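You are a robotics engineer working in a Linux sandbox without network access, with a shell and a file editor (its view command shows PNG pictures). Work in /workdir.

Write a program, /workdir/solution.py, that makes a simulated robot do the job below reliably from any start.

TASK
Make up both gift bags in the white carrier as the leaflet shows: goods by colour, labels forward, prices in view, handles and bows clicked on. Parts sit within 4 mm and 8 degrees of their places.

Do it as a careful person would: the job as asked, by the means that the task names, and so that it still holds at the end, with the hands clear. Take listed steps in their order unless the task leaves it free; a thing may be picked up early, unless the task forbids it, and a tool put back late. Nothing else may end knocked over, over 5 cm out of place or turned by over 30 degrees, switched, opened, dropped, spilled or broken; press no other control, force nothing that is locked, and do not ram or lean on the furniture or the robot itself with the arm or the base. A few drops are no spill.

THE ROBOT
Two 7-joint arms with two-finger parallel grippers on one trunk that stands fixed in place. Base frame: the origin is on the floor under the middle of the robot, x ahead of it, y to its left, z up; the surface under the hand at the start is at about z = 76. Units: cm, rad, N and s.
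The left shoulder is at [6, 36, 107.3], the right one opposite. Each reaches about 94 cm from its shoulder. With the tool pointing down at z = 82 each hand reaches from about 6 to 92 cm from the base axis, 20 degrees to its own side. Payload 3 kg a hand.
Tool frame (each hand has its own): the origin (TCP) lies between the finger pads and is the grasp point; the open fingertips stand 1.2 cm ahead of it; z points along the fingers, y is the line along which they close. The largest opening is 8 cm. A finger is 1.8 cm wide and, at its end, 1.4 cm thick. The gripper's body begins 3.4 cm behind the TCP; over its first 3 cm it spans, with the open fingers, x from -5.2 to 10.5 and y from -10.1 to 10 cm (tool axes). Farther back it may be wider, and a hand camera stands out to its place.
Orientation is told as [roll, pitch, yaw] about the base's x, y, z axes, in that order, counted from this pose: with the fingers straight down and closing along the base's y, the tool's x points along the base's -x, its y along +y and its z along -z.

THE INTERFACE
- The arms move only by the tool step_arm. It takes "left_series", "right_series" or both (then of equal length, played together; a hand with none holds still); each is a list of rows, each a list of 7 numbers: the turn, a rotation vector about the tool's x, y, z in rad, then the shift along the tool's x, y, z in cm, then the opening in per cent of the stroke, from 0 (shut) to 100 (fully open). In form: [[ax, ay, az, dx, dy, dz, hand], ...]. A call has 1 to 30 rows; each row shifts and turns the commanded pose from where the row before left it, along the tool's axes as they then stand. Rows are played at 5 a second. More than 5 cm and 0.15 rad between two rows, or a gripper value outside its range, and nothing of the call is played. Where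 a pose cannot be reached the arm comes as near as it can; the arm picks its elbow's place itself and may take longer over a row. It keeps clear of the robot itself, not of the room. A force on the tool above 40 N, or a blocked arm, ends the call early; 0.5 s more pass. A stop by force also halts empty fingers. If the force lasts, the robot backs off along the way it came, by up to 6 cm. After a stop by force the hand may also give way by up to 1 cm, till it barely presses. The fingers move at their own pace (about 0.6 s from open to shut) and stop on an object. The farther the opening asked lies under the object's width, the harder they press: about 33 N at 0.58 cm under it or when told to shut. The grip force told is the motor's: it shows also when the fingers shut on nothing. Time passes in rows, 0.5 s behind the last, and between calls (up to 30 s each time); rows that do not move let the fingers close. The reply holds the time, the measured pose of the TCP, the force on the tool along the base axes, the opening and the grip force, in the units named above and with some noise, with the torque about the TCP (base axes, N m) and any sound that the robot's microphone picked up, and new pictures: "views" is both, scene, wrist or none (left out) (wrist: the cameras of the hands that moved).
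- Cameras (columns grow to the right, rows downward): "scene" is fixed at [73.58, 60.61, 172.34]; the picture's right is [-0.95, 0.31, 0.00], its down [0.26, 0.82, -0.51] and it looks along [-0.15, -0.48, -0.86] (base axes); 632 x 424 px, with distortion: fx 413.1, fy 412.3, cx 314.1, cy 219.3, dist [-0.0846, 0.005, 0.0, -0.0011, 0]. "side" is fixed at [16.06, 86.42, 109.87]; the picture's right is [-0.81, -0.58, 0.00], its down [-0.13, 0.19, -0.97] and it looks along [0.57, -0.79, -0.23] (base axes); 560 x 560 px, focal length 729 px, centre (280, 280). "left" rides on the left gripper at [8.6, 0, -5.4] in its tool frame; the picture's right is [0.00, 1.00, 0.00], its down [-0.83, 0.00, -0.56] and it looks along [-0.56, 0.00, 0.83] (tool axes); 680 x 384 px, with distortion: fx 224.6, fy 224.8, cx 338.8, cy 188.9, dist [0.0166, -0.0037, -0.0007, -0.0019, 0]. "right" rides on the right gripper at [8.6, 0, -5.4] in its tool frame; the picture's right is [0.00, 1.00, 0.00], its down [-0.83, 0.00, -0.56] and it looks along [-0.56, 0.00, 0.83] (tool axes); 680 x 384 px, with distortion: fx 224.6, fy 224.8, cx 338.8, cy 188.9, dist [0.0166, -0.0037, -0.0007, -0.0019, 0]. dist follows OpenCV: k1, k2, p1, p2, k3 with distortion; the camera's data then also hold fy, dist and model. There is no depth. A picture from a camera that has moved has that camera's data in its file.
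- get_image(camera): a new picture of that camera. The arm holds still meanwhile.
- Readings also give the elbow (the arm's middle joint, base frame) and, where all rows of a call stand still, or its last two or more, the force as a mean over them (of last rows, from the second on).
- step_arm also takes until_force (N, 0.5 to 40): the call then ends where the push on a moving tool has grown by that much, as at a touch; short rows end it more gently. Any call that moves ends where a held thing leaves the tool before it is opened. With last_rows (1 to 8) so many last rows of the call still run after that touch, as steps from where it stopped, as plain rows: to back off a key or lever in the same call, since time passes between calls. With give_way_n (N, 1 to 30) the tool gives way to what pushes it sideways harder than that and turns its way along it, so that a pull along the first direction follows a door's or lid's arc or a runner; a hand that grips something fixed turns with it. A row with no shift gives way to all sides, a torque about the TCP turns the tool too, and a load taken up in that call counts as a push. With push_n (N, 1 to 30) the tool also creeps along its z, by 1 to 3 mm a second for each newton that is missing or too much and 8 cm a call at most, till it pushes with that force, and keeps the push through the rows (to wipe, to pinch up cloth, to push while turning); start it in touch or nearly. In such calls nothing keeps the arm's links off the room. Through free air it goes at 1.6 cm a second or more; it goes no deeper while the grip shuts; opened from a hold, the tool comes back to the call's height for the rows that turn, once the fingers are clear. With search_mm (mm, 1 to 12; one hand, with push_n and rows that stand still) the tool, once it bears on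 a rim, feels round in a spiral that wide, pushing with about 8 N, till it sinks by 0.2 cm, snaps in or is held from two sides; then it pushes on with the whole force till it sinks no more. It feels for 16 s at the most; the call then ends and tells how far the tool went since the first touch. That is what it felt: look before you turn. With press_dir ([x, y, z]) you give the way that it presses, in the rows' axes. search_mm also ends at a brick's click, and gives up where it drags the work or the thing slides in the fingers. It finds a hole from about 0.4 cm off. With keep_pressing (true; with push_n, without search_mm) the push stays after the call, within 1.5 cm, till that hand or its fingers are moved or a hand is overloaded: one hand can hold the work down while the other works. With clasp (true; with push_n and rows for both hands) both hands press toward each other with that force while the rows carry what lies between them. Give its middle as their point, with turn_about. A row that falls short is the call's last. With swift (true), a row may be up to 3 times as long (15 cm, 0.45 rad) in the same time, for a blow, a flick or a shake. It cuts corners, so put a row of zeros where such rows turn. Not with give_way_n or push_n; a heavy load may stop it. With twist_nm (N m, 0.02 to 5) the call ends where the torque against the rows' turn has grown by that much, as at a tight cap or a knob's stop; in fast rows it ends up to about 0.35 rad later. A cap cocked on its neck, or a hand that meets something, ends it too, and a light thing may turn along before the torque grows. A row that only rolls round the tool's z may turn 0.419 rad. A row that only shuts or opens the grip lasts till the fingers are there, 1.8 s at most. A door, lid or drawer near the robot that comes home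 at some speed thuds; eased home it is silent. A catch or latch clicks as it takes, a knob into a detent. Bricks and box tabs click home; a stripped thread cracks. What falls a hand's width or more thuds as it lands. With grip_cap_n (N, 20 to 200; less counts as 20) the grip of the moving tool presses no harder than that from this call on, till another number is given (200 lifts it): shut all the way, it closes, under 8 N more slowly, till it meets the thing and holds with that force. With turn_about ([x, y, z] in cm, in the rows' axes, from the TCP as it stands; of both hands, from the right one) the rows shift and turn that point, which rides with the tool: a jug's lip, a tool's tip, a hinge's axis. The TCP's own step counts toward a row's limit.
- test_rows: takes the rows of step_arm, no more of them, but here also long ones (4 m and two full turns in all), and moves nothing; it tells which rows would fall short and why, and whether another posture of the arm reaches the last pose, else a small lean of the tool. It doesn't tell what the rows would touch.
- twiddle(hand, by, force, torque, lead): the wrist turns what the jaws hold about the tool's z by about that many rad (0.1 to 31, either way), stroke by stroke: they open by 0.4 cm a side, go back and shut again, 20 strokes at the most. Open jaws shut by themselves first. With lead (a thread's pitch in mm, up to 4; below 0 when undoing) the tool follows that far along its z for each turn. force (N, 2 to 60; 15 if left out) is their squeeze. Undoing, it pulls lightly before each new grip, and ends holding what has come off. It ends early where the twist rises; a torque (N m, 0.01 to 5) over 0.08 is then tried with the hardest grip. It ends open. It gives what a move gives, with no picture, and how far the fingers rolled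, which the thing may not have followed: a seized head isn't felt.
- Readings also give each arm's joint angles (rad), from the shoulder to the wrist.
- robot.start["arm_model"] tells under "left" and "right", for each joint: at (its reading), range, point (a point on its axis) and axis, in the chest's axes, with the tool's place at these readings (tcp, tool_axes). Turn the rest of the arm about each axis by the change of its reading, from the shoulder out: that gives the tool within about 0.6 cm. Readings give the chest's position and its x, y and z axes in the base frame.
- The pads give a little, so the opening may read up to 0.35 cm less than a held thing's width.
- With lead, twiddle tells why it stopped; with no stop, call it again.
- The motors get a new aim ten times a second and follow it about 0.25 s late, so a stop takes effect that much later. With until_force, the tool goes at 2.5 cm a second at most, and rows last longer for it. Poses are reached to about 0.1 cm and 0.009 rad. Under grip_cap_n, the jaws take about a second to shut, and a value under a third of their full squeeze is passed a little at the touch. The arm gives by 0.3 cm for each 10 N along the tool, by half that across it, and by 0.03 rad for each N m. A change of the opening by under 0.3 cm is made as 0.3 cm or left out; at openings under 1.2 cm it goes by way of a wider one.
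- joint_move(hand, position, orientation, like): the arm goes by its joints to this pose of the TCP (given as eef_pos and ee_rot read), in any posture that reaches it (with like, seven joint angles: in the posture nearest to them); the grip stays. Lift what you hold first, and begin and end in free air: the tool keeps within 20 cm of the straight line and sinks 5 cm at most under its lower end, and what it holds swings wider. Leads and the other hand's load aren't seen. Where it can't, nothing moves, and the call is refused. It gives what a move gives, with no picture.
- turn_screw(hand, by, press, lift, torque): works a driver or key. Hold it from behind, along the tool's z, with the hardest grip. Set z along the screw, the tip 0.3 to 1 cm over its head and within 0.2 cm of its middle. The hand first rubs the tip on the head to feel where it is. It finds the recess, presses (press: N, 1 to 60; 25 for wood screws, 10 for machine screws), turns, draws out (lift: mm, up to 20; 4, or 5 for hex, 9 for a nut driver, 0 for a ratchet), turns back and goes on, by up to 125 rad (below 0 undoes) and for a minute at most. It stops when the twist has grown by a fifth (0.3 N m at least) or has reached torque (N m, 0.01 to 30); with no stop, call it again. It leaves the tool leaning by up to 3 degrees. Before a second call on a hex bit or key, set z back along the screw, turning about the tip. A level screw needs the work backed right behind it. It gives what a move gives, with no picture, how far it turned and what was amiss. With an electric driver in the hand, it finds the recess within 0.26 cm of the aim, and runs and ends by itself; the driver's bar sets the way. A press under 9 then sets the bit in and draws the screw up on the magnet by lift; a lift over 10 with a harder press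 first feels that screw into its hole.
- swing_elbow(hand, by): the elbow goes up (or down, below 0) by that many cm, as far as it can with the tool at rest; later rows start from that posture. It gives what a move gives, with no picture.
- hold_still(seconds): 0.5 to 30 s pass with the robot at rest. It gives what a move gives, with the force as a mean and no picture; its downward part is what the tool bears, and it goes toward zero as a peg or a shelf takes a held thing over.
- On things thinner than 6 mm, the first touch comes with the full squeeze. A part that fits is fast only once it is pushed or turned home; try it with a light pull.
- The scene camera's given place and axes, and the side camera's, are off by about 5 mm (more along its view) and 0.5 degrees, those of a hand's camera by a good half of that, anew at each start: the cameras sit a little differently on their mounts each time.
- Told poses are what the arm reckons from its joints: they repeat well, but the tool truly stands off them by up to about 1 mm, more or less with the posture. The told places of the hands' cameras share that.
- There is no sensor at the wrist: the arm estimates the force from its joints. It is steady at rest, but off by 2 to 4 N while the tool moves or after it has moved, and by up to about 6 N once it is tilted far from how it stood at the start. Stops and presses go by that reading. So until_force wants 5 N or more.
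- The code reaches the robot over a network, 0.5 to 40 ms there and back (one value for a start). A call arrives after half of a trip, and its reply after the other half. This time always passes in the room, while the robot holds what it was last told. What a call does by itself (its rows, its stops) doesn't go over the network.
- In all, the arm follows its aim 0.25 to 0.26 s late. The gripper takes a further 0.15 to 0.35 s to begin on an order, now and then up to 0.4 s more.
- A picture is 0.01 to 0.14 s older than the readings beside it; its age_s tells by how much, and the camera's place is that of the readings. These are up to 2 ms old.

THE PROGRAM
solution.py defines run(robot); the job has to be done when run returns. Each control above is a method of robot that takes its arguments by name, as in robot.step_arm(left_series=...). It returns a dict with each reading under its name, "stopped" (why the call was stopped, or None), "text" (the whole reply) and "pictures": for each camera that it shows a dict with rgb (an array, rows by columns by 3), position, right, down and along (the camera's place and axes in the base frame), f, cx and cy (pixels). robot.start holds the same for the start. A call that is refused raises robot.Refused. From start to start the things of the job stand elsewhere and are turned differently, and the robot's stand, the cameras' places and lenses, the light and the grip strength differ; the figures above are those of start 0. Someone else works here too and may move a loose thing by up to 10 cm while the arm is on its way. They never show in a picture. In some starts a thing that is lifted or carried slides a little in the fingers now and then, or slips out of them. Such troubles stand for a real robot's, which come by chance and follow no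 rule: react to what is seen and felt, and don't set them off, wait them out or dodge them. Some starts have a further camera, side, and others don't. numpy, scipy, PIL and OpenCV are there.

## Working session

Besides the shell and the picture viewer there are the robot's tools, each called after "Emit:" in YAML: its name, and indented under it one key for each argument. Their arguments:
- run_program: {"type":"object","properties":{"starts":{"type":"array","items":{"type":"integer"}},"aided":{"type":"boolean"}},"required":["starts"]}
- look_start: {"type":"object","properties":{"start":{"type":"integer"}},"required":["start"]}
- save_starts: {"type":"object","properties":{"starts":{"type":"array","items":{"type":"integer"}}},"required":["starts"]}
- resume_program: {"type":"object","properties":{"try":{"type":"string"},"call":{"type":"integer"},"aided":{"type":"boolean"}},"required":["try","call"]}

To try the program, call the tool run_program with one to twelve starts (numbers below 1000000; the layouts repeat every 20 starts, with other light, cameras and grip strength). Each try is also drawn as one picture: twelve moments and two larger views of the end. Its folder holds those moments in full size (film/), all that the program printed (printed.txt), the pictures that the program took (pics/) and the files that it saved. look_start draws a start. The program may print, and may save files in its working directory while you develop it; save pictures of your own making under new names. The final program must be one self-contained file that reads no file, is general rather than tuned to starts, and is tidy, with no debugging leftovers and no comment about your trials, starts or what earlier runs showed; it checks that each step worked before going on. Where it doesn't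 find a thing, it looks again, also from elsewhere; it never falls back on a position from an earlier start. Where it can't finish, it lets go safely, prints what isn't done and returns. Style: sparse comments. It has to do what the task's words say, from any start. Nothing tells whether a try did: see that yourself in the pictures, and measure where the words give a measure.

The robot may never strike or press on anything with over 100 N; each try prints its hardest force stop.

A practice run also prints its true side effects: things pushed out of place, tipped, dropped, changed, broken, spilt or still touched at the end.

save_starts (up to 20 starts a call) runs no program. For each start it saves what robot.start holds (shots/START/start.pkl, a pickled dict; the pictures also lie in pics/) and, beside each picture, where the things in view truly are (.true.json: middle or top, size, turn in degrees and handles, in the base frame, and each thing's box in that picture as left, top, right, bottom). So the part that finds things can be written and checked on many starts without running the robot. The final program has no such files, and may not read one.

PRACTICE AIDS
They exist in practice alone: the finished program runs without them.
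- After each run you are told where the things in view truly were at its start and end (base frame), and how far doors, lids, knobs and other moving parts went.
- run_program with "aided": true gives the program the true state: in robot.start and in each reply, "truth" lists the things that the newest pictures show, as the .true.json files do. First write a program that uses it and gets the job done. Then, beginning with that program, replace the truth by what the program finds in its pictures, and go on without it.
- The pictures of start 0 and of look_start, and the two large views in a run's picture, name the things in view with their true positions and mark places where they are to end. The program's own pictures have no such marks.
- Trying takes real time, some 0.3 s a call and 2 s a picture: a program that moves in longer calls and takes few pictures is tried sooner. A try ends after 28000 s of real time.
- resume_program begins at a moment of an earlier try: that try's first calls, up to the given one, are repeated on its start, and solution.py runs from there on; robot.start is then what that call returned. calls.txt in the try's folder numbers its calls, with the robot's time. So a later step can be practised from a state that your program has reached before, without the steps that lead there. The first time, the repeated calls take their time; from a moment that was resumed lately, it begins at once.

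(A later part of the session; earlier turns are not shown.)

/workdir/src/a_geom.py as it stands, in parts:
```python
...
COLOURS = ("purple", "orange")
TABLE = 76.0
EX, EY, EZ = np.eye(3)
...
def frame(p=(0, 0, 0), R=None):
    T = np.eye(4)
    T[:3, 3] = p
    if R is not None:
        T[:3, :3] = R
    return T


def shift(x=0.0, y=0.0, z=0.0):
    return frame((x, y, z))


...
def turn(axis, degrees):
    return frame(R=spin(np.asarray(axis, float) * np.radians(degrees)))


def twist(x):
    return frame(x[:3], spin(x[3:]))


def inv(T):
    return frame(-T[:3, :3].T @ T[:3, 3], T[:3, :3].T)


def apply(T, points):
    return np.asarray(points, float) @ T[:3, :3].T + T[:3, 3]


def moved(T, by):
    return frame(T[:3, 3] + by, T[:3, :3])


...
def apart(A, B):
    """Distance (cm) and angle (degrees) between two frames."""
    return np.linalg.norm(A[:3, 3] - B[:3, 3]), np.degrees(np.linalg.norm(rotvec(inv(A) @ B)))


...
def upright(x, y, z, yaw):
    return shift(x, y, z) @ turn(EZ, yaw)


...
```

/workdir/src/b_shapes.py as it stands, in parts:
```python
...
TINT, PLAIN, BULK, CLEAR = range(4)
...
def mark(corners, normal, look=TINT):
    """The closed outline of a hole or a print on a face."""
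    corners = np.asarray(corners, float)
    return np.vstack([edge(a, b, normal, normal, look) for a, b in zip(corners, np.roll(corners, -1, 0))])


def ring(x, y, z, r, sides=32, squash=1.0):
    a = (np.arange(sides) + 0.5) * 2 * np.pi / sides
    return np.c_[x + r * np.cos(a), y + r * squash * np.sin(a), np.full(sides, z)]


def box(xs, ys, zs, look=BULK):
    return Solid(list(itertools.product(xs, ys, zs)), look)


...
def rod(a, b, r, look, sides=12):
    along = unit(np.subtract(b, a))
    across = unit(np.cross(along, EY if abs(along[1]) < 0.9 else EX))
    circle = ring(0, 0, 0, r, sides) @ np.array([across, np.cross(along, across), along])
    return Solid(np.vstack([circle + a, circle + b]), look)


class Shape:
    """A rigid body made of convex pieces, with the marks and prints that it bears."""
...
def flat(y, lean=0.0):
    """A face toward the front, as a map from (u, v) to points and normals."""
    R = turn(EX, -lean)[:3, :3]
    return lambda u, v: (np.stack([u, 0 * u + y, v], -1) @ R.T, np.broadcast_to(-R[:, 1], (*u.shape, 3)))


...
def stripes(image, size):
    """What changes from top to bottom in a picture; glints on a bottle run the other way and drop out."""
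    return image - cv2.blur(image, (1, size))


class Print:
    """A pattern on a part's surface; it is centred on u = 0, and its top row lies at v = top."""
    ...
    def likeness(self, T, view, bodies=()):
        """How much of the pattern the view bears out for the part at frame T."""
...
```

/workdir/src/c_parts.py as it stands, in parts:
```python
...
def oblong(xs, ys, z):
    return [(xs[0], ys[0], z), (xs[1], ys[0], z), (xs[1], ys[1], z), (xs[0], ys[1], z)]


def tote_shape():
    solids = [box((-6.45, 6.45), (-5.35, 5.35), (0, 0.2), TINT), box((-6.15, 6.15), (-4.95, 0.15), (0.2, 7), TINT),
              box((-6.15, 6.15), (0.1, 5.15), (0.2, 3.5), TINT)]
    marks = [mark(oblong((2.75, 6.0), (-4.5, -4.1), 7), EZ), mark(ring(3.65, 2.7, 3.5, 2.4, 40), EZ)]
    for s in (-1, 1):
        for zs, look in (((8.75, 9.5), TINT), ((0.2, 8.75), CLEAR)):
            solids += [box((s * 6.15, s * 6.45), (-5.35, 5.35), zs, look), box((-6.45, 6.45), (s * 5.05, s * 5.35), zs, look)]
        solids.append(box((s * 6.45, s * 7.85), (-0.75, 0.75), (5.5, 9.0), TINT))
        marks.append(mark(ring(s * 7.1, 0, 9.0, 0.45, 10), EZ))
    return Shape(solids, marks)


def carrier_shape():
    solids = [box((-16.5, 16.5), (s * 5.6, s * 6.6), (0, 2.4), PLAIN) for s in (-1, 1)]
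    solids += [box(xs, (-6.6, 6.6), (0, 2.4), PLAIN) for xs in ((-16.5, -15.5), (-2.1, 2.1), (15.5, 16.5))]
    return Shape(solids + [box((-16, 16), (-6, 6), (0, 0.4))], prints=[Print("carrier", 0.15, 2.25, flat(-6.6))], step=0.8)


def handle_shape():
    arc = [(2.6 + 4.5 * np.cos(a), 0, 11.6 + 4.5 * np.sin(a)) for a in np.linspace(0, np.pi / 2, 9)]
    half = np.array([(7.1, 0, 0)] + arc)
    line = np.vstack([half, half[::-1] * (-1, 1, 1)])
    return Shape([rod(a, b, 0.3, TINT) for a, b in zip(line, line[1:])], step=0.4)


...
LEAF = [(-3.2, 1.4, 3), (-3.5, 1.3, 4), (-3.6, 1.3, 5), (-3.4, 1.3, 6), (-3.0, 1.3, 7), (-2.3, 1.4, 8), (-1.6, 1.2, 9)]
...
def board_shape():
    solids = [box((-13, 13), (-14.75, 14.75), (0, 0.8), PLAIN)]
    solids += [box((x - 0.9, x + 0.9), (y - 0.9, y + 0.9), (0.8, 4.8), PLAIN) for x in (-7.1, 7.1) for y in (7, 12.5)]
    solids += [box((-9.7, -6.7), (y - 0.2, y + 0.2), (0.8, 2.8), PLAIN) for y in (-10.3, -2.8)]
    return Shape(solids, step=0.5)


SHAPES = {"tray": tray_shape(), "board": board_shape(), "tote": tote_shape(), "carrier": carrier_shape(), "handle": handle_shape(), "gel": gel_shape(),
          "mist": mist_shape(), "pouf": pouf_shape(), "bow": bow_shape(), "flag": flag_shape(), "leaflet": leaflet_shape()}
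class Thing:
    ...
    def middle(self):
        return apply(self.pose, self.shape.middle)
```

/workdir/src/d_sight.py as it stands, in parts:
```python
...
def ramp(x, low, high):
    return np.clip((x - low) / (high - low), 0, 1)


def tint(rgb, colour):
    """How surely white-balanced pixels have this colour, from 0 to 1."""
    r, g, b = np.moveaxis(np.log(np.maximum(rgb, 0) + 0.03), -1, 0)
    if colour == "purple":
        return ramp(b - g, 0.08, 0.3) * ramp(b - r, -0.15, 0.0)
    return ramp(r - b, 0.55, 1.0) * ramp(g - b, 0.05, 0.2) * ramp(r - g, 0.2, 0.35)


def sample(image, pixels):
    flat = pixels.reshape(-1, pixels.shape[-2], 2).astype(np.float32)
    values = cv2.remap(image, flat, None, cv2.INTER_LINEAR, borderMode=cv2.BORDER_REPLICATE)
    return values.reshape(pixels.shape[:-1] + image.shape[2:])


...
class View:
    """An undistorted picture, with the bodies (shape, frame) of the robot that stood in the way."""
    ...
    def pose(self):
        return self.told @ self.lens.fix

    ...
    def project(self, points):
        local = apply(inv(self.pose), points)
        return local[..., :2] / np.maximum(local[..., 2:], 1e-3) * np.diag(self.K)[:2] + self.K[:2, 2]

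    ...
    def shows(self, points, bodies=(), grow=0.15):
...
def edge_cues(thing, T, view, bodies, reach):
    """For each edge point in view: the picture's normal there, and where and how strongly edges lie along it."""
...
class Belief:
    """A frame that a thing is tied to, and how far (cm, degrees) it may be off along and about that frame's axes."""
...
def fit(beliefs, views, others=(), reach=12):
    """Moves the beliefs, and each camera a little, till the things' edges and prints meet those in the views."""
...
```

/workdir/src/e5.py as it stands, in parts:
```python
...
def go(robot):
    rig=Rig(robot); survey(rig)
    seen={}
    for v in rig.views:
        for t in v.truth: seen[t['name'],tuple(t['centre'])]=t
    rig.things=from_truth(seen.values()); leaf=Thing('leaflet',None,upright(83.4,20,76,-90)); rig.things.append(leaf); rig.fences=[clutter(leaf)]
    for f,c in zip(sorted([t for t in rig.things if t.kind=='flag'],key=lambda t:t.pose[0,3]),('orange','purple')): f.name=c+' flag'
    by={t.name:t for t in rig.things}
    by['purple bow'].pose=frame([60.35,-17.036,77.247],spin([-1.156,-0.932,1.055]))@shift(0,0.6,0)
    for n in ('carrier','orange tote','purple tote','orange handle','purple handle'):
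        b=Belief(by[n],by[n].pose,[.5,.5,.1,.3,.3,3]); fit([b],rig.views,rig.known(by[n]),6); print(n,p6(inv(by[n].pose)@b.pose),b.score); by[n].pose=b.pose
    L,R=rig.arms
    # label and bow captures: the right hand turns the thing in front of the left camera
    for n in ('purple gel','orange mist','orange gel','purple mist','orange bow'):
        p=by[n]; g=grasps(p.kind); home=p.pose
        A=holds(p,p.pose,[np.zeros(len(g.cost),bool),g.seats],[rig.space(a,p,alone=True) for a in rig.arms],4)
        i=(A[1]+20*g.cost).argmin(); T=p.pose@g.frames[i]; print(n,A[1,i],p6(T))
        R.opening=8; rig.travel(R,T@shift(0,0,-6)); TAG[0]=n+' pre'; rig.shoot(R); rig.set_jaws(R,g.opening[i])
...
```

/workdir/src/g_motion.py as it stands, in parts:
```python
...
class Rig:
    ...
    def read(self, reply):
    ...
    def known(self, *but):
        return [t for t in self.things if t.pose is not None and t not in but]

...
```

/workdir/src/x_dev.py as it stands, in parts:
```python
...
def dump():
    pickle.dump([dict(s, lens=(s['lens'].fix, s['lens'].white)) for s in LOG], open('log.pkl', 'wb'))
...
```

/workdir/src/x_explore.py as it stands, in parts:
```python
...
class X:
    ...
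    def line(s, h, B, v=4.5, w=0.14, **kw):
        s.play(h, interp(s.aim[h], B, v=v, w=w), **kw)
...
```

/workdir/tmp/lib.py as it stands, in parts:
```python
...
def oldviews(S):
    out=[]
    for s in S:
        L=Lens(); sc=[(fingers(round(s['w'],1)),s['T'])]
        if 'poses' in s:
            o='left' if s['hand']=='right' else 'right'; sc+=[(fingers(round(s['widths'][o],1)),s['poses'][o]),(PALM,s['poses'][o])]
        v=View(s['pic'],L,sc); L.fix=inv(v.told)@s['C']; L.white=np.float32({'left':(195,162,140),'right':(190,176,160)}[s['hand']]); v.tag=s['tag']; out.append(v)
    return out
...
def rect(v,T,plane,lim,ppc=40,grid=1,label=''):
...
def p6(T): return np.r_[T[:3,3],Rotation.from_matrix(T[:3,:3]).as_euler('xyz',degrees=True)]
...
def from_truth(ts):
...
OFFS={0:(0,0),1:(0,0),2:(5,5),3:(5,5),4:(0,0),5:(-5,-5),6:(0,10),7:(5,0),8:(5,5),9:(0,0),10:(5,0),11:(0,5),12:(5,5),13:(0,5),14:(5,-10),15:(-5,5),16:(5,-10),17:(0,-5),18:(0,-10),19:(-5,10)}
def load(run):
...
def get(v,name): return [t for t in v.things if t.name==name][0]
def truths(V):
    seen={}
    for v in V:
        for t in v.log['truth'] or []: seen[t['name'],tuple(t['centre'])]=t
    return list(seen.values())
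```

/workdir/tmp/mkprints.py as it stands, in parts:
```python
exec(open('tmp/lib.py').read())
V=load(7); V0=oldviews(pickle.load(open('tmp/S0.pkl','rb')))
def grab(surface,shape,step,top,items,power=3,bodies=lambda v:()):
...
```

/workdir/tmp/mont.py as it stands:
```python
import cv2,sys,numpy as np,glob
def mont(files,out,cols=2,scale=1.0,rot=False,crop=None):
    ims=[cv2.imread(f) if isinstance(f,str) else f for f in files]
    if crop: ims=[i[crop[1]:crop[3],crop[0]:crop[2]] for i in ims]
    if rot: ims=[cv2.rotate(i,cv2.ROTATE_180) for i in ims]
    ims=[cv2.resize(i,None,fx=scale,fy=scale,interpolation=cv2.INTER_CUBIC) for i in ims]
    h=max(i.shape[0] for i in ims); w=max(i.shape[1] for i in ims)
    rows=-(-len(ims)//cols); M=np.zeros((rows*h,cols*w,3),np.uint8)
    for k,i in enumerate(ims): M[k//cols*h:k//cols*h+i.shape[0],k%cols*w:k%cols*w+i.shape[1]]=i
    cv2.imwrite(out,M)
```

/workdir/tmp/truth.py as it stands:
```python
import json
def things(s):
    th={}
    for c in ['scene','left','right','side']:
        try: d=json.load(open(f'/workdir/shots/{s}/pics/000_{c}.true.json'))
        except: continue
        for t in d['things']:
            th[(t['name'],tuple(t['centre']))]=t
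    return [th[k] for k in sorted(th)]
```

View /workdir/tmp/a.png

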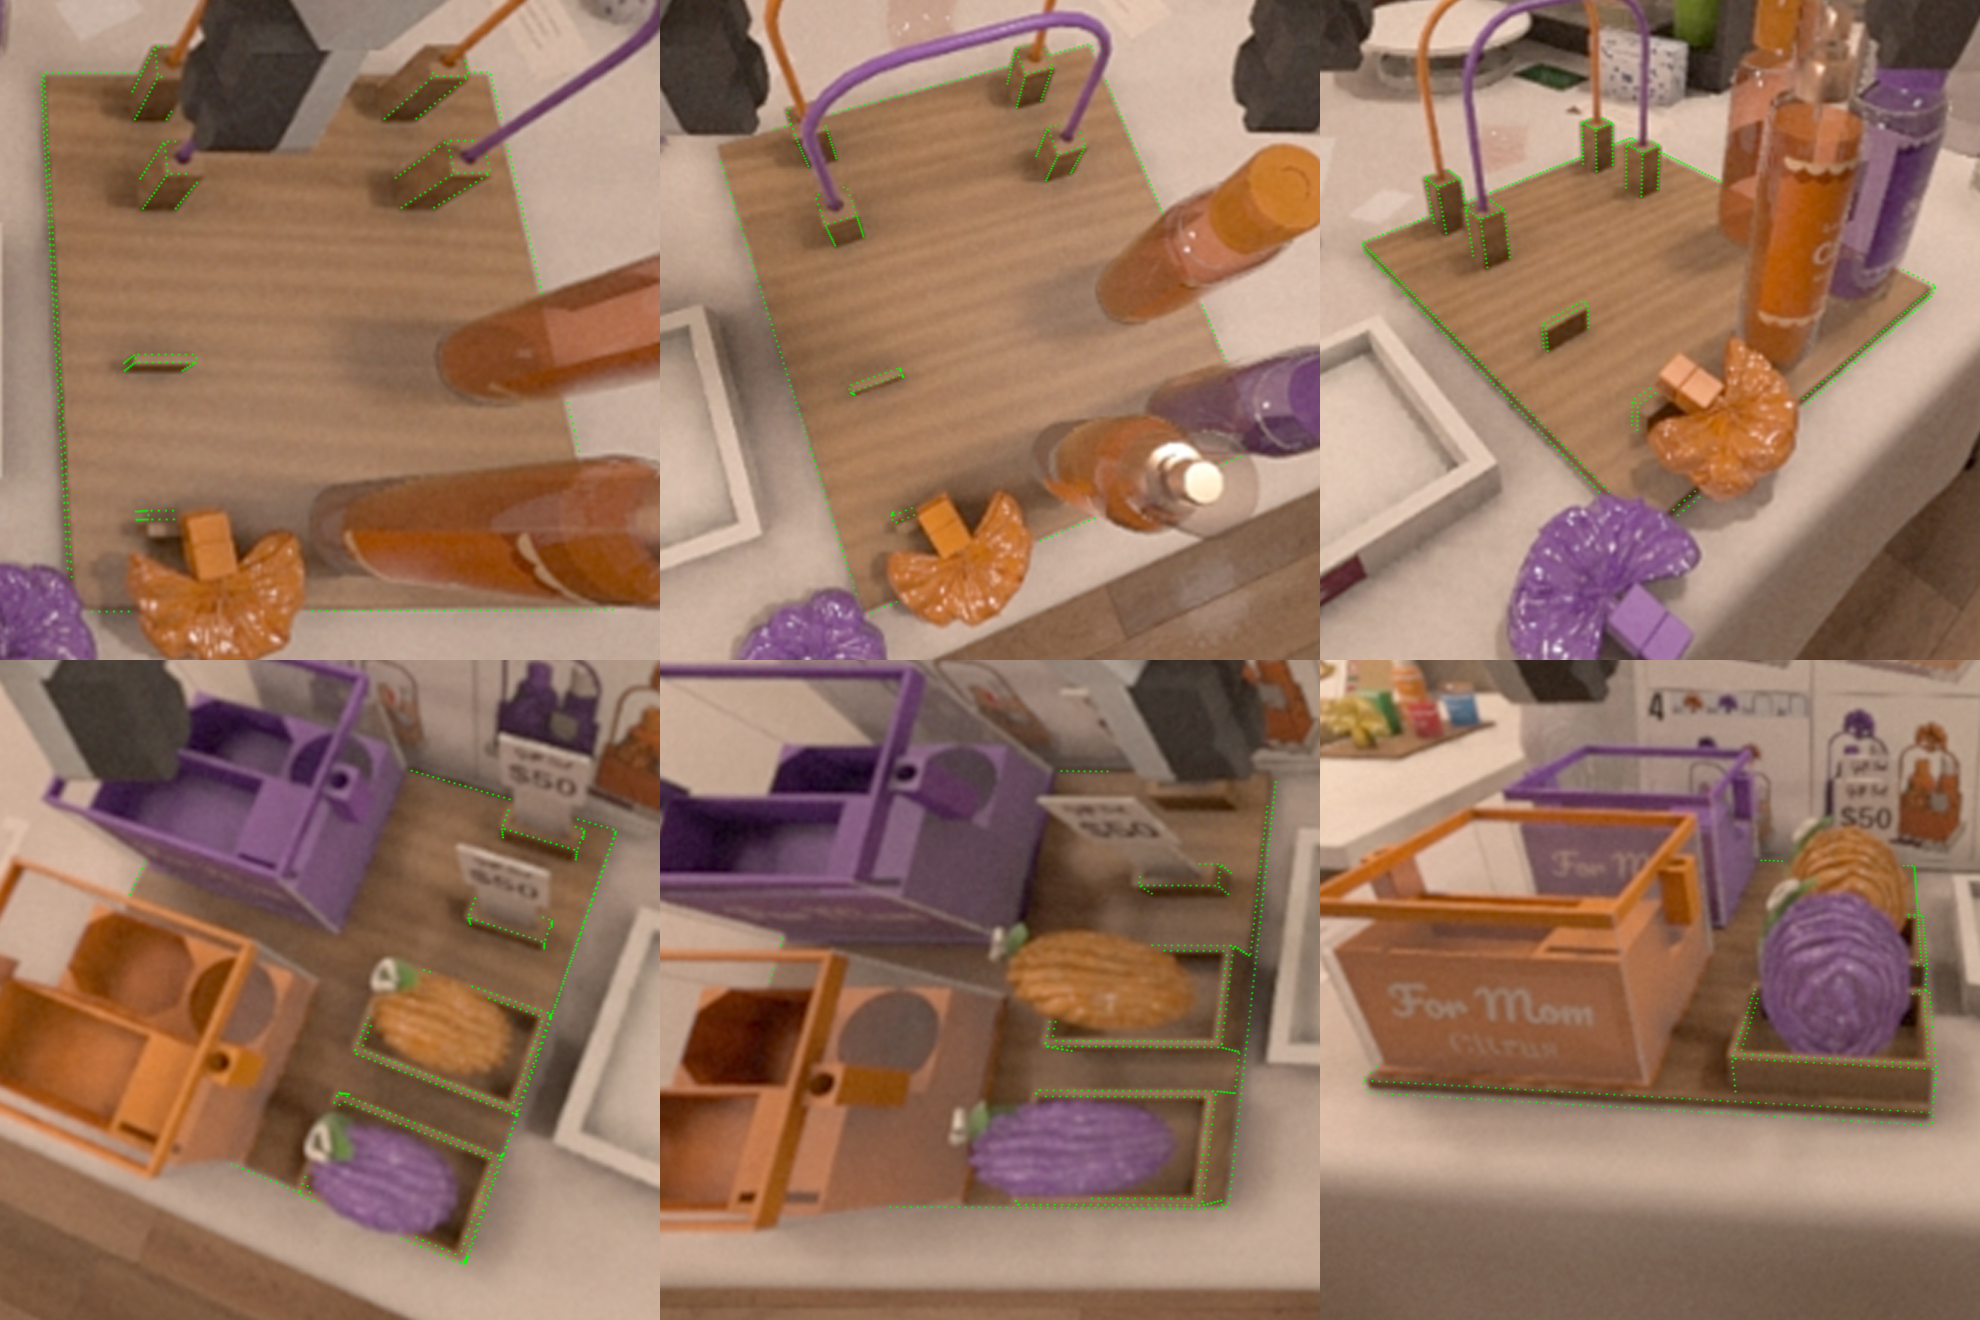

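```bash
cd /workdir && cat > tmp/dims.py <<'E'
exec(open('tmp/lib.py').read())
which=sys.argv[1]
def tote(p):
    X,Y,t=p['X'],p['Y'],p['t']
    solids=[box((-X,X),(-Y,Y),(0,.2),TINT),box((-p['fx'],p['fx']),(p['fy0'],p['fy1']),(.2,p['fz']),TINT),box((-p['fx'],p['fx']),(.1,p['by']),(.2,p['bz']),TINT)]
    gx,gy,a,b,c=p['gx'],p['gy'],p['ga'],p['gb'],p['gc']
    octo=[(gx+x,gy+y,p['bz']) for x,y in((a,b-c),(a-c,b),(c-a,b),(-a,b-c),(-a,c-b),(c-a,-b),(a-c,-b),(a,c-b))]
    marks=[mark(oblong((p['sx']-p['sa'],p['sx']+p['sa']),(p['sy']-p['sb'],p['sy']+p['sb']),p['fz']),EZ),mark(ring(p['mx'],p['my'],p['bz'],p['mr'],40),EZ),mark(octo,EZ),
           mark(oblong((p['px0'],p['px1']),(p['py0'],p['py1']),p['fz']),EZ)]
    for s in(-1,1):
        for zs,look in(((p['r0'],p['r1']),TINT),((.2,p['r0']),CLEAR)):
            solids+=[box((s*(X-t),s*X),(-Y,Y),zs,look),box((-X,X),(s*(Y-t),s*Y),zs,look)]
        solids.append(box((s*(X-.01),s*p['k1']),(-p['ky'],p['ky']),(p['kz0'],p['kz1']),TINT)); marks.append(mark(ring(s*p['hx'],0,p['kz1'],p['hr'],10),EZ))
    return Shape(solids,marks,step=5)
def carrier(p):
    solids=[box((-p['X'],p['X']),(s*p['y'],s*p['Y']),(0,p['H']),PLAIN) for s in(-1,1)]
    solids+=[box(xs,(-p['Y'],p['Y']),(0,p['H']),PLAIN) for xs in((-p['X'],-p['x1']),(-p['x0'],p['x0']),(p['x1'],p['X']))]
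    return Shape(solids+[box((-16,16),(-6,6),(0,p['f']))],step=9)
def board(p):
    solids=[box((-13,13),(-14.75,14.75),(0,.8),PLAIN)]+[box((x-p['b'],x+p['b']),(y-p['b'],y+p['b']),(.8,p['bz']),PLAIN) for x in(-7.1,7.1) for y in(7,12.5)]
    return Shape(solids+[box((p['x0'],p['x1']),(y-p['t'],y+p['t']),(.8,p['z']),PLAIN) for y in(p['y0'],p['y1'])],step=9)
def handle(p):
    arc=[(p['x']-p['R']+p['R']*np.cos(a),0,p['z']-p['R']+p['R']*np.sin(a)) for a in np.linspace(0,np.pi/2,9)]
    half=np.array([(p['x'],0,4)]+arc); line=np.vstack([half,half[::-1]*(-1,1,1)])
    return Shape([rod(a,b,p['r'],TINT) for a,b in zip(line,line[1:])],step=5)
P={'tote':dict(X=6.45,Y=5.35,t=.3,fx=6.15,fy0=-4.95,fy1=.15,fz=7,by=5.15,bz=3.5,gx=-2.7,gy=2.7,ga=3.4,gb=2.38,gc=1.3,sx=4.375,sa=1.625,sy=-4.3,sb=.2,mx=3.65,my=2.7,mr=2.4,px0=-6.1,px1=2.3,py0=-4.85,py1=-.15,r0=8.75,r1=9.5,k1=7.85,ky=.75,kz0=5.5,kz1=9,hx=7.1,hr=.45),
   'carrier':dict(X=16.5,Y=6.6,y=5.6,x1=15.5,x0=2.1,H=2.4,f=.4),'board':dict(b=.9,bz=4.8,x0=-9.7,x1=-6.7,t=.2,z=2.8,y0=-10.3,y1=-2.8),'handle':dict(x=7.1,R=4.5,z=16.1,r=.3)}[which]
build=globals()[which]; data=[]
for run in (['runs/008_start22','runs/008_start27','runs/008_start31','runs/009_start24','runs/009_start28','runs/009_start33','runs/008_start38']):
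    V=load(run); tr=truths(V); T=from_truth(tr)
    sub=[t for t in T if t.kind==which] or [Thing('board',None,upright(*t['centre'][:2],76,t['yaw'])) for t in tr if t['name']=='bottle board']
    for t in sub:
        W=sorted([v for v in V if v.shows(t.middle[None]).all()],key=lambda v:np.linalg.norm(v.pose[:3,3]-t.middle))[:4]
        data.append((t,W,[o for o in T if o is not t]))
if which=='tote':
    V0=oldviews(pickle.load(open('tmp/S0.pkl','rb'))); T=from_truth(_things(0)); t=[o for o in T if o.name=='orange tote'][0]
    data+=[(t,V0[:7],[o for o in T if o is not t])]*2
View.rgb=property(lambda s:s.__dict__.get('_r') if '_r' in s.__dict__ else s.__dict__.setdefault('_r',s.raw/s.lens.white))
def align(sh):
    out=[]
    for t,W,O in data:
        th=Thing(t.kind,t.colour,t.pose,sh); b=Belief(th,t.pose,(.3,.3,.1,.2,.2,1.5)); d=fit([b],W,O,4); c=th.middle
        out+=[(t,shift(*c)@twist(-x)@shift(*-c)@b.pose,v,[(o.shape,o.pose) for o in O if np.linalg.norm(o.middle-t.middle)<22]) for v,x in zip(W,d)]
    return out
def score(p,items):
    sh=build(p); s=0
    for t,T,v,B in items:
        c=edge_cues(Thing(t.kind,t.colour,T,sh),T,v,B,2)
        if c is not None: s+=((c[4]*np.exp(-.5*(c[3]/.8)**2)).sum(1)-.1).sum()
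    return s
for it,step in enumerate((.1,.05)):
    items=align(build(P)); base=score(P,items)
    for k in P:
        for sg in(1,-1):
            moved_=0
            while moved_<6:
                Q=dict(P); Q[k]=round(P[k]+sg*step,3)
                try: s=score(Q,items)
                except Exception: break
                if s<=base+.5: break
                P,base=Q,s; moved_+=1
            if moved_: break
    print(which,round(base),P,flush=True)
E
(timeout 560 python tmp/dims.py tote &  (for k in carrier board handle; do timeout 180 python tmp/dims.py $k; done); wait)
```

```text
carrier 13190 {'X': 16.5, 'Y': 6.6, 'y': 5.6, 'x1': 15.5, 'x0': 2.1, 'H': 2.4, 'f': 0.4}
carrier 13304 {'X': 16.5, 'Y': 6.6, 'y': 5.65, 'x1': 15.55, 'x0': 2.1, 'H': 2.4, 'f': 0.4}
board 7124 {'b': 1.0, 'bz': 4.9, 'x0': -9.7, 'x1': -6.7, 't': 0.3, 'z': 2.8, 'y0': -10.4, 'y1': -2.9}
board 7209 {'b': 1.0, 'bz': 4.9, 'x0': -9.7, 'x1': -6.7, 't': 0.3, 'z': 2.75, 'y0': -10.4, 'y1': -2.9}
handle 5018 {'x': 7.1, 'R': 4.5, 'z': 16.1, 'r': 0.3}
handle 5018 {'x': 7.1, 'R': 4.5, 'z': 16.1, 'r': 0.3}
tote 17098 {'X': 6.45, 'Y': 5.35, 't': 0.3, 'fx': 6.15, 'fy0': -5.05, 'fy1': 0.05, 'fz': 7, 'by': 5.05, 'bz': 3.5, 'gx': -2.6, 'gy': 2.7, 'ga': 3.4, 'gb': 2.48, 'gc': 1.3, 'sx': 4.375, 'sa': 1.725, 'sy': -4.4, 'sb': 0.2, 'mx': 3.65, 'my': 2.6, 'mr': 2.4, 'px0': -6.1, 'px1': 2.3, 'py0': -5.05, 'py1': -0.25, 'r0': 8.85, 'r1': 9.5, 'k1': 7.75, 'ky': 0.75, 'kz0': 5.6, 'kz1': 9.1, 'hx': 7.1, 'hr': 0.45}
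tote 18247 {'X': 6.45, 'Y': 5.35, 't': 0.3, 'fx': 6.15, 'fy0': -5.05, 'fy1': 0.05, 'fz': 7, 'by': 5.05, 'bz': 3.45, 'gx': -2.6, 'gy': 2.7, 'ga': 3.4, 'gb': 2.43, 'gc': 1.25, 'sx': 4.425, 'sa': 1.675, 'sy': -4.4, 'sb': 0.2, 'mx': 3.65, 'my': 2.6, 'mr': 2.4, 'px0': -6.1, 'px1': 2.35, 'py0': -5.0, 'py1': -0.25, 'r0': 8.85, 'r1': 9.5, 'k1': 7.75, 'ky': 0.8, 'kz0': 5.75, 'kz1': 9.15, 'hx': 7.15, 'hr': 0.45}
```

```bash
cd /workdir && python - <<'E'
p='/workdir/src/c_parts.py'; s=open(p).read()
a=s.index('def tote_shape'); b=s.index('def handle_shape')
s=s[:a]+'''def tote_shape():
    solids = [box((-6.45, 6.45), (-5.35, 5.35), (0, 0.2), TINT), box((-6.15, 6.15), (-5.05, 0.05), (0.2, 7), TINT),
              box((-6.15, 6.15), (0, 5.05), (0.2, 3.5), TINT)]
    octagon = [(x - 2.6, y + 2.62, 3.5) for x, y in ((3.4, 1.15), (2.15, 2.4), (-2.15, 2.4), (-3.4, 1.15),
                                                     (-3.4, -1.15), (-2.15, -2.4), (2.15, -2.4), (3.4, -1.15))]
    marks = [mark(corners, EZ) for corners in (octagon, ring(3.65, 2.6, 3.5, 2.4, 40), oblong((2.75, 6.05), (-4.6, -4.2), 7),
                                               oblong((-6.1, 2.35), (-5, -0.25), 7))]
    for s in (-1, 1):
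        for zs, look in (((8.85, 9.5), TINT), ((0.2, 8.85), CLEAR)):
            solids += [box((s * 6.15, s * 6.45), (-5.35, 5.35), zs, look), box((-6.45, 6.45), (s * 5.05, s * 5.35), zs, look)]
        solids.append(box((s * 6.44, s * 7.8), (-0.78, 0.78), (5.7, 9.15), TINT))
        marks.append(mark(ring(s * 7.1, 0, 9.15, 0.45, 10), EZ))
    return Shape(solids, marks)


def carrier_shape():
    solids = [box((-16.5, 16.5), (s * 5.62, s * 6.6), (0, 2.4), PLAIN) for s in (-1, 1)]
    solids += [box(xs, (-6.6, 6.6), (0, 2.4), PLAIN) for xs in ((-16.5, -15.52), (-2.1, 2.1), (15.52, 16.5))]
    return Shape(solids + [box((-16, 16), (-6, 6), (0, 0.4))], prints=[Print("carrier", 0.15, 2.25, flat(-6.6))], step=0.8)


'''+s[b:]
s=s.replace("box((x - 0.9, x + 0.9), (y - 0.9, y + 0.9), (0.8, 4.8), PLAIN)","box((x - 1, x + 1), (y - 1, y + 1), (0.8, 4.8), PLAIN)").replace("(y - 0.2, y + 0.2), (0.8, 2.8), PLAIN) for y in (-10.3, -2.8)","(y - 0.3, y + 0.3), (0.8, 2.7), PLAIN) for y in (-10.35, -2.85)")
open(p,'w').write(s)
E
python - <<'E'
exec(open('tmp/lib.py').read())
V0=oldviews(pickle.load(open('tmp/S0.pkl','rb'))); T=from_truth(_things(0)); t=[o for o in T if o.name=='orange tote'][0]
out=[]
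for i in (0,5,6):
    v=V0[i]; b=Belief(t,t.pose,(.3,.3,.1,.3,.3,1.5)); fit([b],[v],[o for o in T if o is not t],5); print(p6(inv(t.pose)@b.pose),b.score)
    for z in (3.5,7,9.15): out.append(rect(v,b.pose,('z',z),(-8.2,8.2,-5.8,5.8),40))
mont(out,'tmp/a.png',3)
E
```

```text
[-0.07  0.1   0.11  0.04 -0.15  0.56] 0.7767657667175548
[-0.06  0.12  0.12 -0.04 -0.09  0.67] 0.8527057063328954
[-0.05  0.13  0.1  -0.11  0.02  0.56] 0.7689641152743315
```

View /workdir/tmp/a.png

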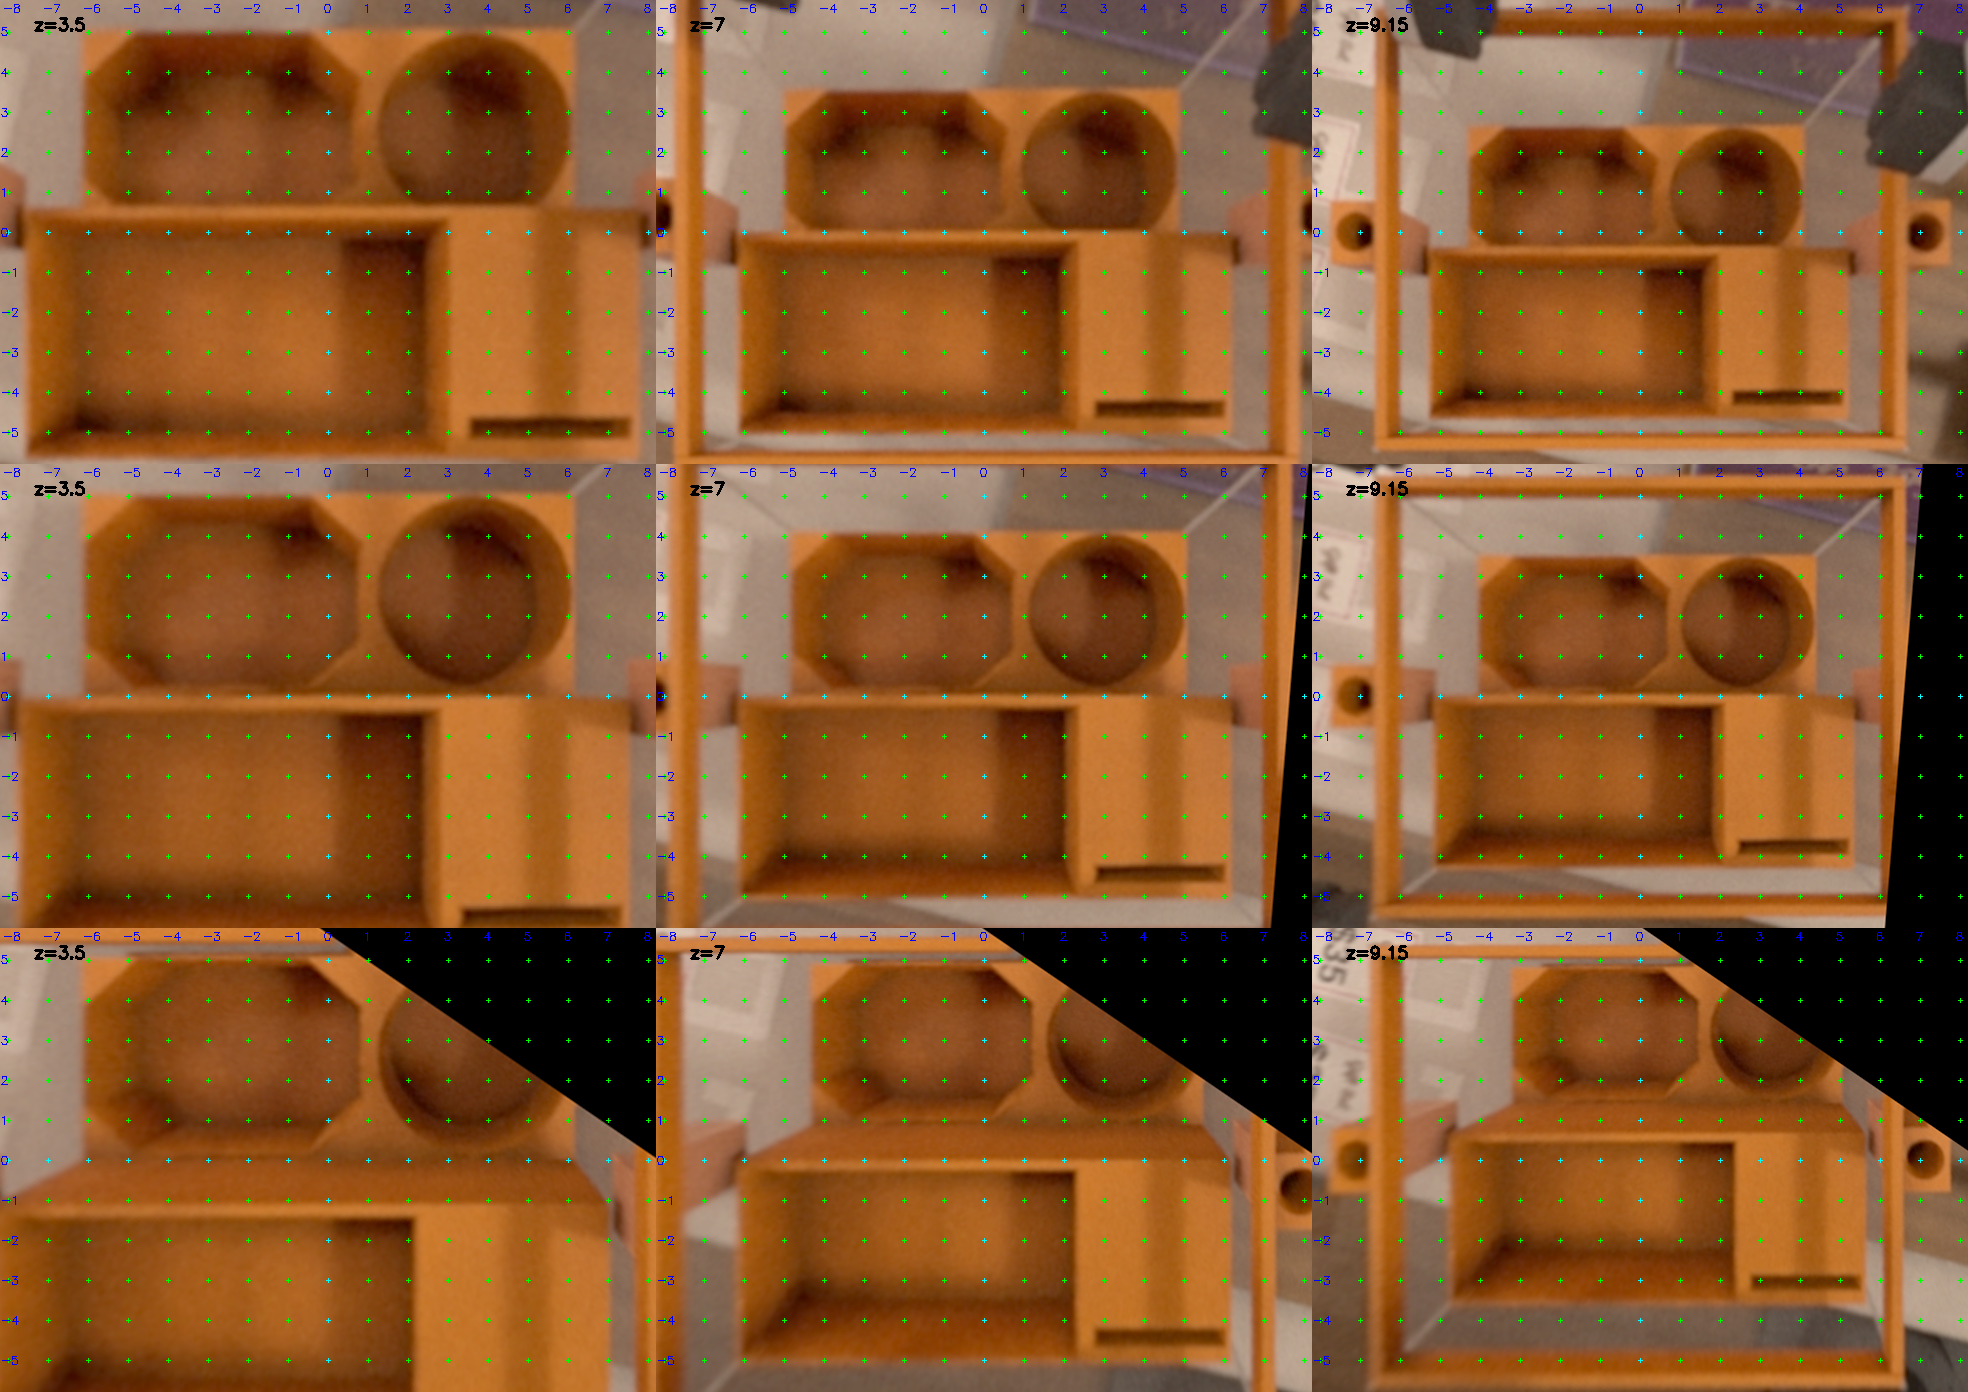

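```bash
cd /workdir && cat > src/f_find.py <<'E'


# ---------------------------------------------------------------- finding things anywhere on the table

AREA = np.array([(46, -64, TABLE + 0.2), (100, 64, TABLE + 21)])
VOXEL = 0.4
UPRIGHT, TUMBLED = (1, 1, 0.4, 0.3, 0.3, 10), (1, 1, 0.6, 10, 10, 10)


def on_plane(view, image, origin, across, down, size):
    """The picture laid out on a grid of points, with zero for those that the camera can't see."""
    H = view.K @ inv(view.pose)[:3] @ np.array([(*across, 0), (*down, 0), (*origin, 1)]).T
    laid = cv2.warpPerspective(image, H, size, flags=cv2.INTER_LINEAR | cv2.WARP_INVERSE_MAP)
    if H[2, 2] + min(0, H[2, 0] * size[0]) + min(0, H[2, 1] * size[1]) < 0:
        laid[H[2, 0] * np.arange(size[0]) + H[2, 1] * np.arange(size[1])[:, None] + H[2, 2] < 0] = 0
    return laid


def best_views(thing, pose, views, count=8):
    """The views that show most of a thing."""
    points = apply(pose, thing.shape.corners[::max(1, len(thing.shape.corners) // 12)])
    worth = np.array([v.shows(points).mean() / apart(v.pose, frame(points.mean(0)))[0] for v in views])
    return [views[i] for i in np.argsort(-worth)[:count] if worth[i] > 0]


def refined(thing, pose, views, others, spread, reach=10):
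    """The belief that a guessed pose leads to."""
    trial = Thing(thing.kind, thing.colour, pose)
    belief = Belief(trial, frame(trial.middle), spread)
    near = [t for t in others if np.linalg.norm(t.middle - trial.middle) < t.shape.radius + 22]
    views = best_views(thing, pose, views)
    if views:
        fit([belief], views, near, reach)
    return belief


def spaced(poses, scores, count, far, wide=180):
    """The best poses that differ from each other."""
    kept = []
    for i in np.argsort(-scores)[:400]:
        if all(d > far or a > wide for d, a in (apart(poses(i), T) for T in kept)):
            kept.append(poses(i))
            if len(kept) == count:
                break
    return kept


def find_printed(kind, views, others, level, yaws, step):
    """Beliefs, best first, about upright things whose flat print faces the robot."""
    own = SHAPES[kind].prints[0]
    small = cv2.resize(own.image, None, fx=0.5, fy=0.5, interpolation=cv2.INTER_AREA)
    m, span = own.MARGIN, int(62 / own.step / 2)
    corner = own.points[m:m + 2, m:m + 2].mean((0, 1))
    across, down = 2 * (own.points[m, m + 1] - own.points[m, m]), 2 * (own.points[m + 1, m] - own.points[m, m])
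    size = small.shape[1] + 2 * span, small.shape[0] + 2
    frames = [upright(x, 0, level, yaw - 90) for yaw in yaws for x in np.arange(50, 98, step)]
    scores = np.zeros((len(frames), 2 * span + 1))
    for view in views:
        image = cv2.GaussianBlur(view.pale, (0, 0), 1)
        for score, T in zip(scores, frames):
            if apply(inv(T), view.pose[:3, 3])[1] < corner[1] - 4:
                laid = on_plane(view, image, apply(T, corner - span * across - down), T[:3, :3] @ across, T[:3, :3] @ down, size)
                score += np.maximum(cv2.matchTemplate(laid, small, cv2.TM_CCOEFF_NORMED).max(0), 0) ** 4
    guesses = spaced(lambda i: frames[i // scores.shape[1]] @ frame((i % scores.shape[1] - span) * across), scores.ravel(), 4, 2.5)
    beliefs = [refined(Thing(kind), T, views, others, (1, 1, 0.1, 0.3, 3 if kind == "flag" else 0.3, 6)) for T in guesses]
    for belief in beliefs:
        belief.score = sum(own.likeness(belief.pose, v) for v in views) / np.linalg.norm(stripes(own.image, 11))
    return sorted(beliefs, key=lambda b: -b.score)


def covered(view, bodies):
    mask = np.zeros(view.size[::-1], np.uint8)
    mask[-26:] = 1
    for shape, T in bodies:
        for solid in shape.solids:
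            corners = apply(T, solid.corners)
            if solid.look != CLEAR and apply(inv(view.pose), corners)[:, 2].min() > 0.5:
                cv2.fillConvexPoly(mask, cv2.convexHull(view.project(corners).round().astype(np.int32)), 1)
    return cv2.dilate(mask, np.ones((5, 5)))


def occupancy(colour, views, others):
    """For each voxel over the table, the share of the views in which it has this colour."""
    nx, ny, nz = ((AREA[1] - AREA[0]) / VOXEL).astype(int)
    sums = np.zeros((nz, nx, ny, 2), np.float32)
    for view in views:
        rgb = view.rgb
        own, rival = (cv2.dilate(tint(rgb, c), np.ones((2, 2))) for c in sorted(COLOURS, key=colour.__ne__))
        free = 1 - covered(view, [*view.screens, *((t.shape, t.pose) for t in others if t.colour)])
        image = np.dstack([own * free, (1 - 0.7 * rival) * free]).astype(np.float32)
        for k in range(nz):
            sums[k] += on_plane(view, image, AREA[0] + k * VOXEL * EZ, VOXEL * EY, VOXEL * EX, (ny, nx))
    return np.moveaxis(sums[..., 0] / (sums[..., 1] + 0.6), 0, -1)


@lru_cache(None)
def rests(kind):
    """The ways a part can stand or lie: its frames over a support, about a point that is solid colour."""
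    tilts = {"tote": [], "bow": [turn(EY, roll) @ turn(EX, tilt) @ turn(EZ, face)
                                 for roll in (-20, 0, 20) for tilt in (60, 82, 104) for face in (0, 180)]}.get(kind, [turn(EX, 90)])
    yaws = range(0, 360, {"tote": 8, "handle": 6}.get(kind, 15))
    frames = []
    for tilt in [np.eye(4)] + tilts:
        lowest = apply(tilt, SHAPES[kind].corners)[:, 2].min()
        frames += [turn(EZ, yaw) @ shift(0, 0, -lowest) @ tilt for yaw in yaws]
    return np.array(frames)


@lru_cache(None)
def probes(kind):
    """Points that must have the part's colour, the first being its anchor, and points round it that should not."""
    shape, random = SHAPES[kind], np.random.default_rng(0)
    tinted = Shape([s for s in shape.solids if s.look == TINT])
    points = random.uniform(shape.low - 2, shape.high + 2, (30000, 3))
    gap = tinted.gap(points)
    anchor = {"handle": (0, 0, 16.1), "tote": (0, -2, 3)}.get(kind, (0, 0, 4.5))
    return np.vstack([anchor, points[gap < -0.1][:90]]), points[(gap > 0.7) & (gap < 1.5)][:120]


def find_tinted(thing, views, others):
    """The most likely belief about a coloured part, wherever it stands or lies."""
    volume = occupancy(thing.colour, views, others)
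    for other in others:
        if other.colour or other.kind == "leaflet":
            cells = np.argwhere(volume > 0.15)
            inside = other.shape.gap(apply(inv(other.pose), AREA[0] + VOXEL * cells)) < 0.3
            volume[tuple(cells[inside].T)] = 0
    core, shell = probes(thing.kind)
    pad, frames, scores, places = 50, rests(thing.kind), [], []
    wide = np.pad(volume, pad)
    strides = np.array(wide.strides) // wide.itemsize
    for T in frames:
        anchor = apply(T, core[0])
        offsets = [np.round((apply(T, p) - anchor) / VOXEL).astype(int) @ strides for p in (core, shell)]
        levels = np.unique(np.round((anchor[2] - 0.2 + np.array([0, 0.8] + [-0.4, 0.4, 1.3] * (thing.kind == "bow"))) / VOXEL)).astype(int)
        cells = np.argwhere(volume[..., levels] > 0.4 * volume[..., levels].max() + 0.05)
        cells[:, 2] = levels[cells[:, 2]]
        cells = cells[::len(cells) // 1500 + 1]
        at = (cells + pad) @ strides
        score = wide.ravel()[at[:, None] + offsets[0]].mean(1) - wide.ravel()[at[:, None] + offsets[1]].mean(1)
        for i in np.argsort(-score)[:40]:
            scores.append(score[i])
            places.append(moved(T, AREA[0] + VOXEL * cells[i] - anchor))
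    guesses = spaced(places.__getitem__, np.array(scores), 10 if thing.kind == "bow" else 5, 2, 30)
    beliefs = [refined(thing, T, views, others, spread_for(thing, T)) for T in guesses]
    return max(beliefs, key=lambda b: b.score, default=None)


def standing(pose):
    return pose[2, 2] > 0.98


def spread_for(thing, pose):
    return UPRIGHT if standing(pose) and thing.kind != "bow" else TUMBLED


def greenness(rgb):
    r, g, b = np.moveaxis(np.log(np.maximum(rgb, 0) + 0.03), -1, 0)
    return ramp(g - r, 0.03, 0.15) * ramp(g - b, 0.1, 0.3)


def face_evidence(thing, pose, views, bodies):
    """How well the views bear out which way a part faces."""
    if thing.kind == "pouf":
        leaf = apply(pose, LEAF)
        return sum(greenness(sample(v.rgb, v.project(leaf)[None])[0]) @ v.shows(leaf, bodies) for v in views) / 2
    return sum(p.likeness(pose, v, bodies) for v in views for p in thing.prints)


def orient(thing, views, others):
    """Turns a bottle or pouf about its own axis to where its label or leaf shows; tells whether one did."""
    views, bodies = best_views(thing, thing.pose, views, 6), [(t.shape, t.pose) for t in others if t.colour]
    if thing.kind == "pouf":
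        turns = [turn(EZ, a) @ shift(0, 0, 4.5) @ turn(EY, b) @ shift(0, 0, -4.5) for a in (0, 180)
                 for b in ((0,) if standing(thing.pose) else (0, 180))]
    else:
        turns = [turn(EZ, a) for a in range(0, 360, 6)]
    evidence = np.array([face_evidence(thing, thing.pose @ T, views, bodies) for T in turns])
    if evidence.max() > 1.5:
        thing.pose = thing.pose @ turns[evidence.argmax()]
    return evidence.max()
E
cat > tmp/det.py <<'E'
exec(open('tmp/lib.py').read())
def one(run,kinds=None):
    V=load(run)[:16]; tr=truths(V); T=from_truth(tr); s=int(run.split('start')[1])%20; txt=[]; known=[]; t00=time.time()
    def rep(th,b,t0,extra=''):
        c=[t for t in T if t.name==th.name] or [Thing('leaflet',None,upright(83.4+OFFS[s][0],20+OFFS[s][1],76,-90))]
        t=min(c,key=lambda t:np.linalg.norm(t.middle-th.middle)); d=np.linalg.norm(t.middle-th.middle); a=apart(t.pose,th.pose)[1]
        if th.kind=='handle': a=min(a,180-a)
        txt.append('%s%s %.2f/%.0f s%.2f%s'%('!!' if d>.4 or a>6 else '',th.name[:1]+'.'+th.kind[:4],d,a,b.score,extra)+(' %.0fs'%(time.time()-t0) if time.time()-t0>4 else ''))
    for k,lv,yaws,st,n in (('leaflet',76,range(-12,13,6),1.5,1),('carrier',76,range(-16,17,4),.6,1),('flag',76.8,(-8,0,8),.5,2)):
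        t0=time.time(); B=find_printed(k,V,known,lv,yaws,st)
        for b in B[:n]: th=Thing(k,None,b.pose); known.append(th); rep(th,b,t0,'(%.2f)'%B[n].score if len(B)>n else '')
    for k in ('tote','gel','pouf','mist','handle','bow'):
        for c in COLOURS:
            t0=time.time(); th=Thing(k,c); b=find_tinted(th,V,known); th.pose=b.pose; e=''
            if k in('gel','mist','pouf'):
                e=' e%.1f'%orient(th,V,known); b=refined(th,th.pose,V,known,spread_for(th,th.pose),6); th.pose=b.pose
            known.append(th); rep(th,b,t0,e)
    pickle.dump([(t.kind,t.colour,t.pose) for t in known],open(f'tmp/det{s}.pkl','wb'))
    print(s,'%.0fs'%(time.time()-t00),' | '.join(txt),flush=True)
for r in sys.argv[1:]: one(r)
E
OMP_NUM_THREADS=1 python tmp/det.py runs/008_start22 runs/008_start31
```

```text
2 56s l.leaf 0.06/0 s3.70(3.70) | c.carr 0.15/0 s2.88(0.02) | f.flag 0.22/1 s1.90(0.09) | f.flag 0.18/1 s1.40(0.09) | !!p.tote 2.49/20 s0.23 | !!o.tote 13.30/9 s0.13 | !!p.gel 9.08/144 s0.33 e0.2 4s | !!o.gel 17.02/93 s0.35 e0.4 6s | !!p.pouf 37.16/109 s0.51 e0.0 | !!o.pouf 47.18/162 s0.50 e0.0 5s | !!p.mist 51.02/150 s0.31 e0.1 5s | !!o.mist 65.13/91 s0.50 e0.1 6s | p.hand 0.07/0 s0.63 | o.hand 0.12/0 s0.56 4s | !!p.bow 68.77/176 s0.25 5s | !!o.bow 19.73/92 s0.28 6s
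11 57s l.leaf 0.19/0 s3.60(3.60) | !!c.carr 25.09/6 s0.02(0.00) | f.flag 0.15/1 s1.60(0.12) | f.flag 0.16/1 s1.57(0.12) | !!p.tote 51.88/1 s0.15 | !!o.tote 3.21/158 s0.13 | !!p.gel 65.69/177 s0.25 e0.3 | !!o.gel 11.29/177 s0.32 e0.7 5s | !!p.pouf 41.10/89 s0.54 e0.0 | !!o.pouf 49.97/136 s0.49 e0.0 5s | !!p.mist 45.42/95 s0.36 e0.2 4s | !!o.mist 11.44/117 s0.42 e0.2 7s | p.hand 0.07/0 s0.70 | o.hand 0.10/0 s0.64 5s | !!p.bow 62.72/151 s0.43 5s | !!o.bow 50.27/70 s0.41 6s
```

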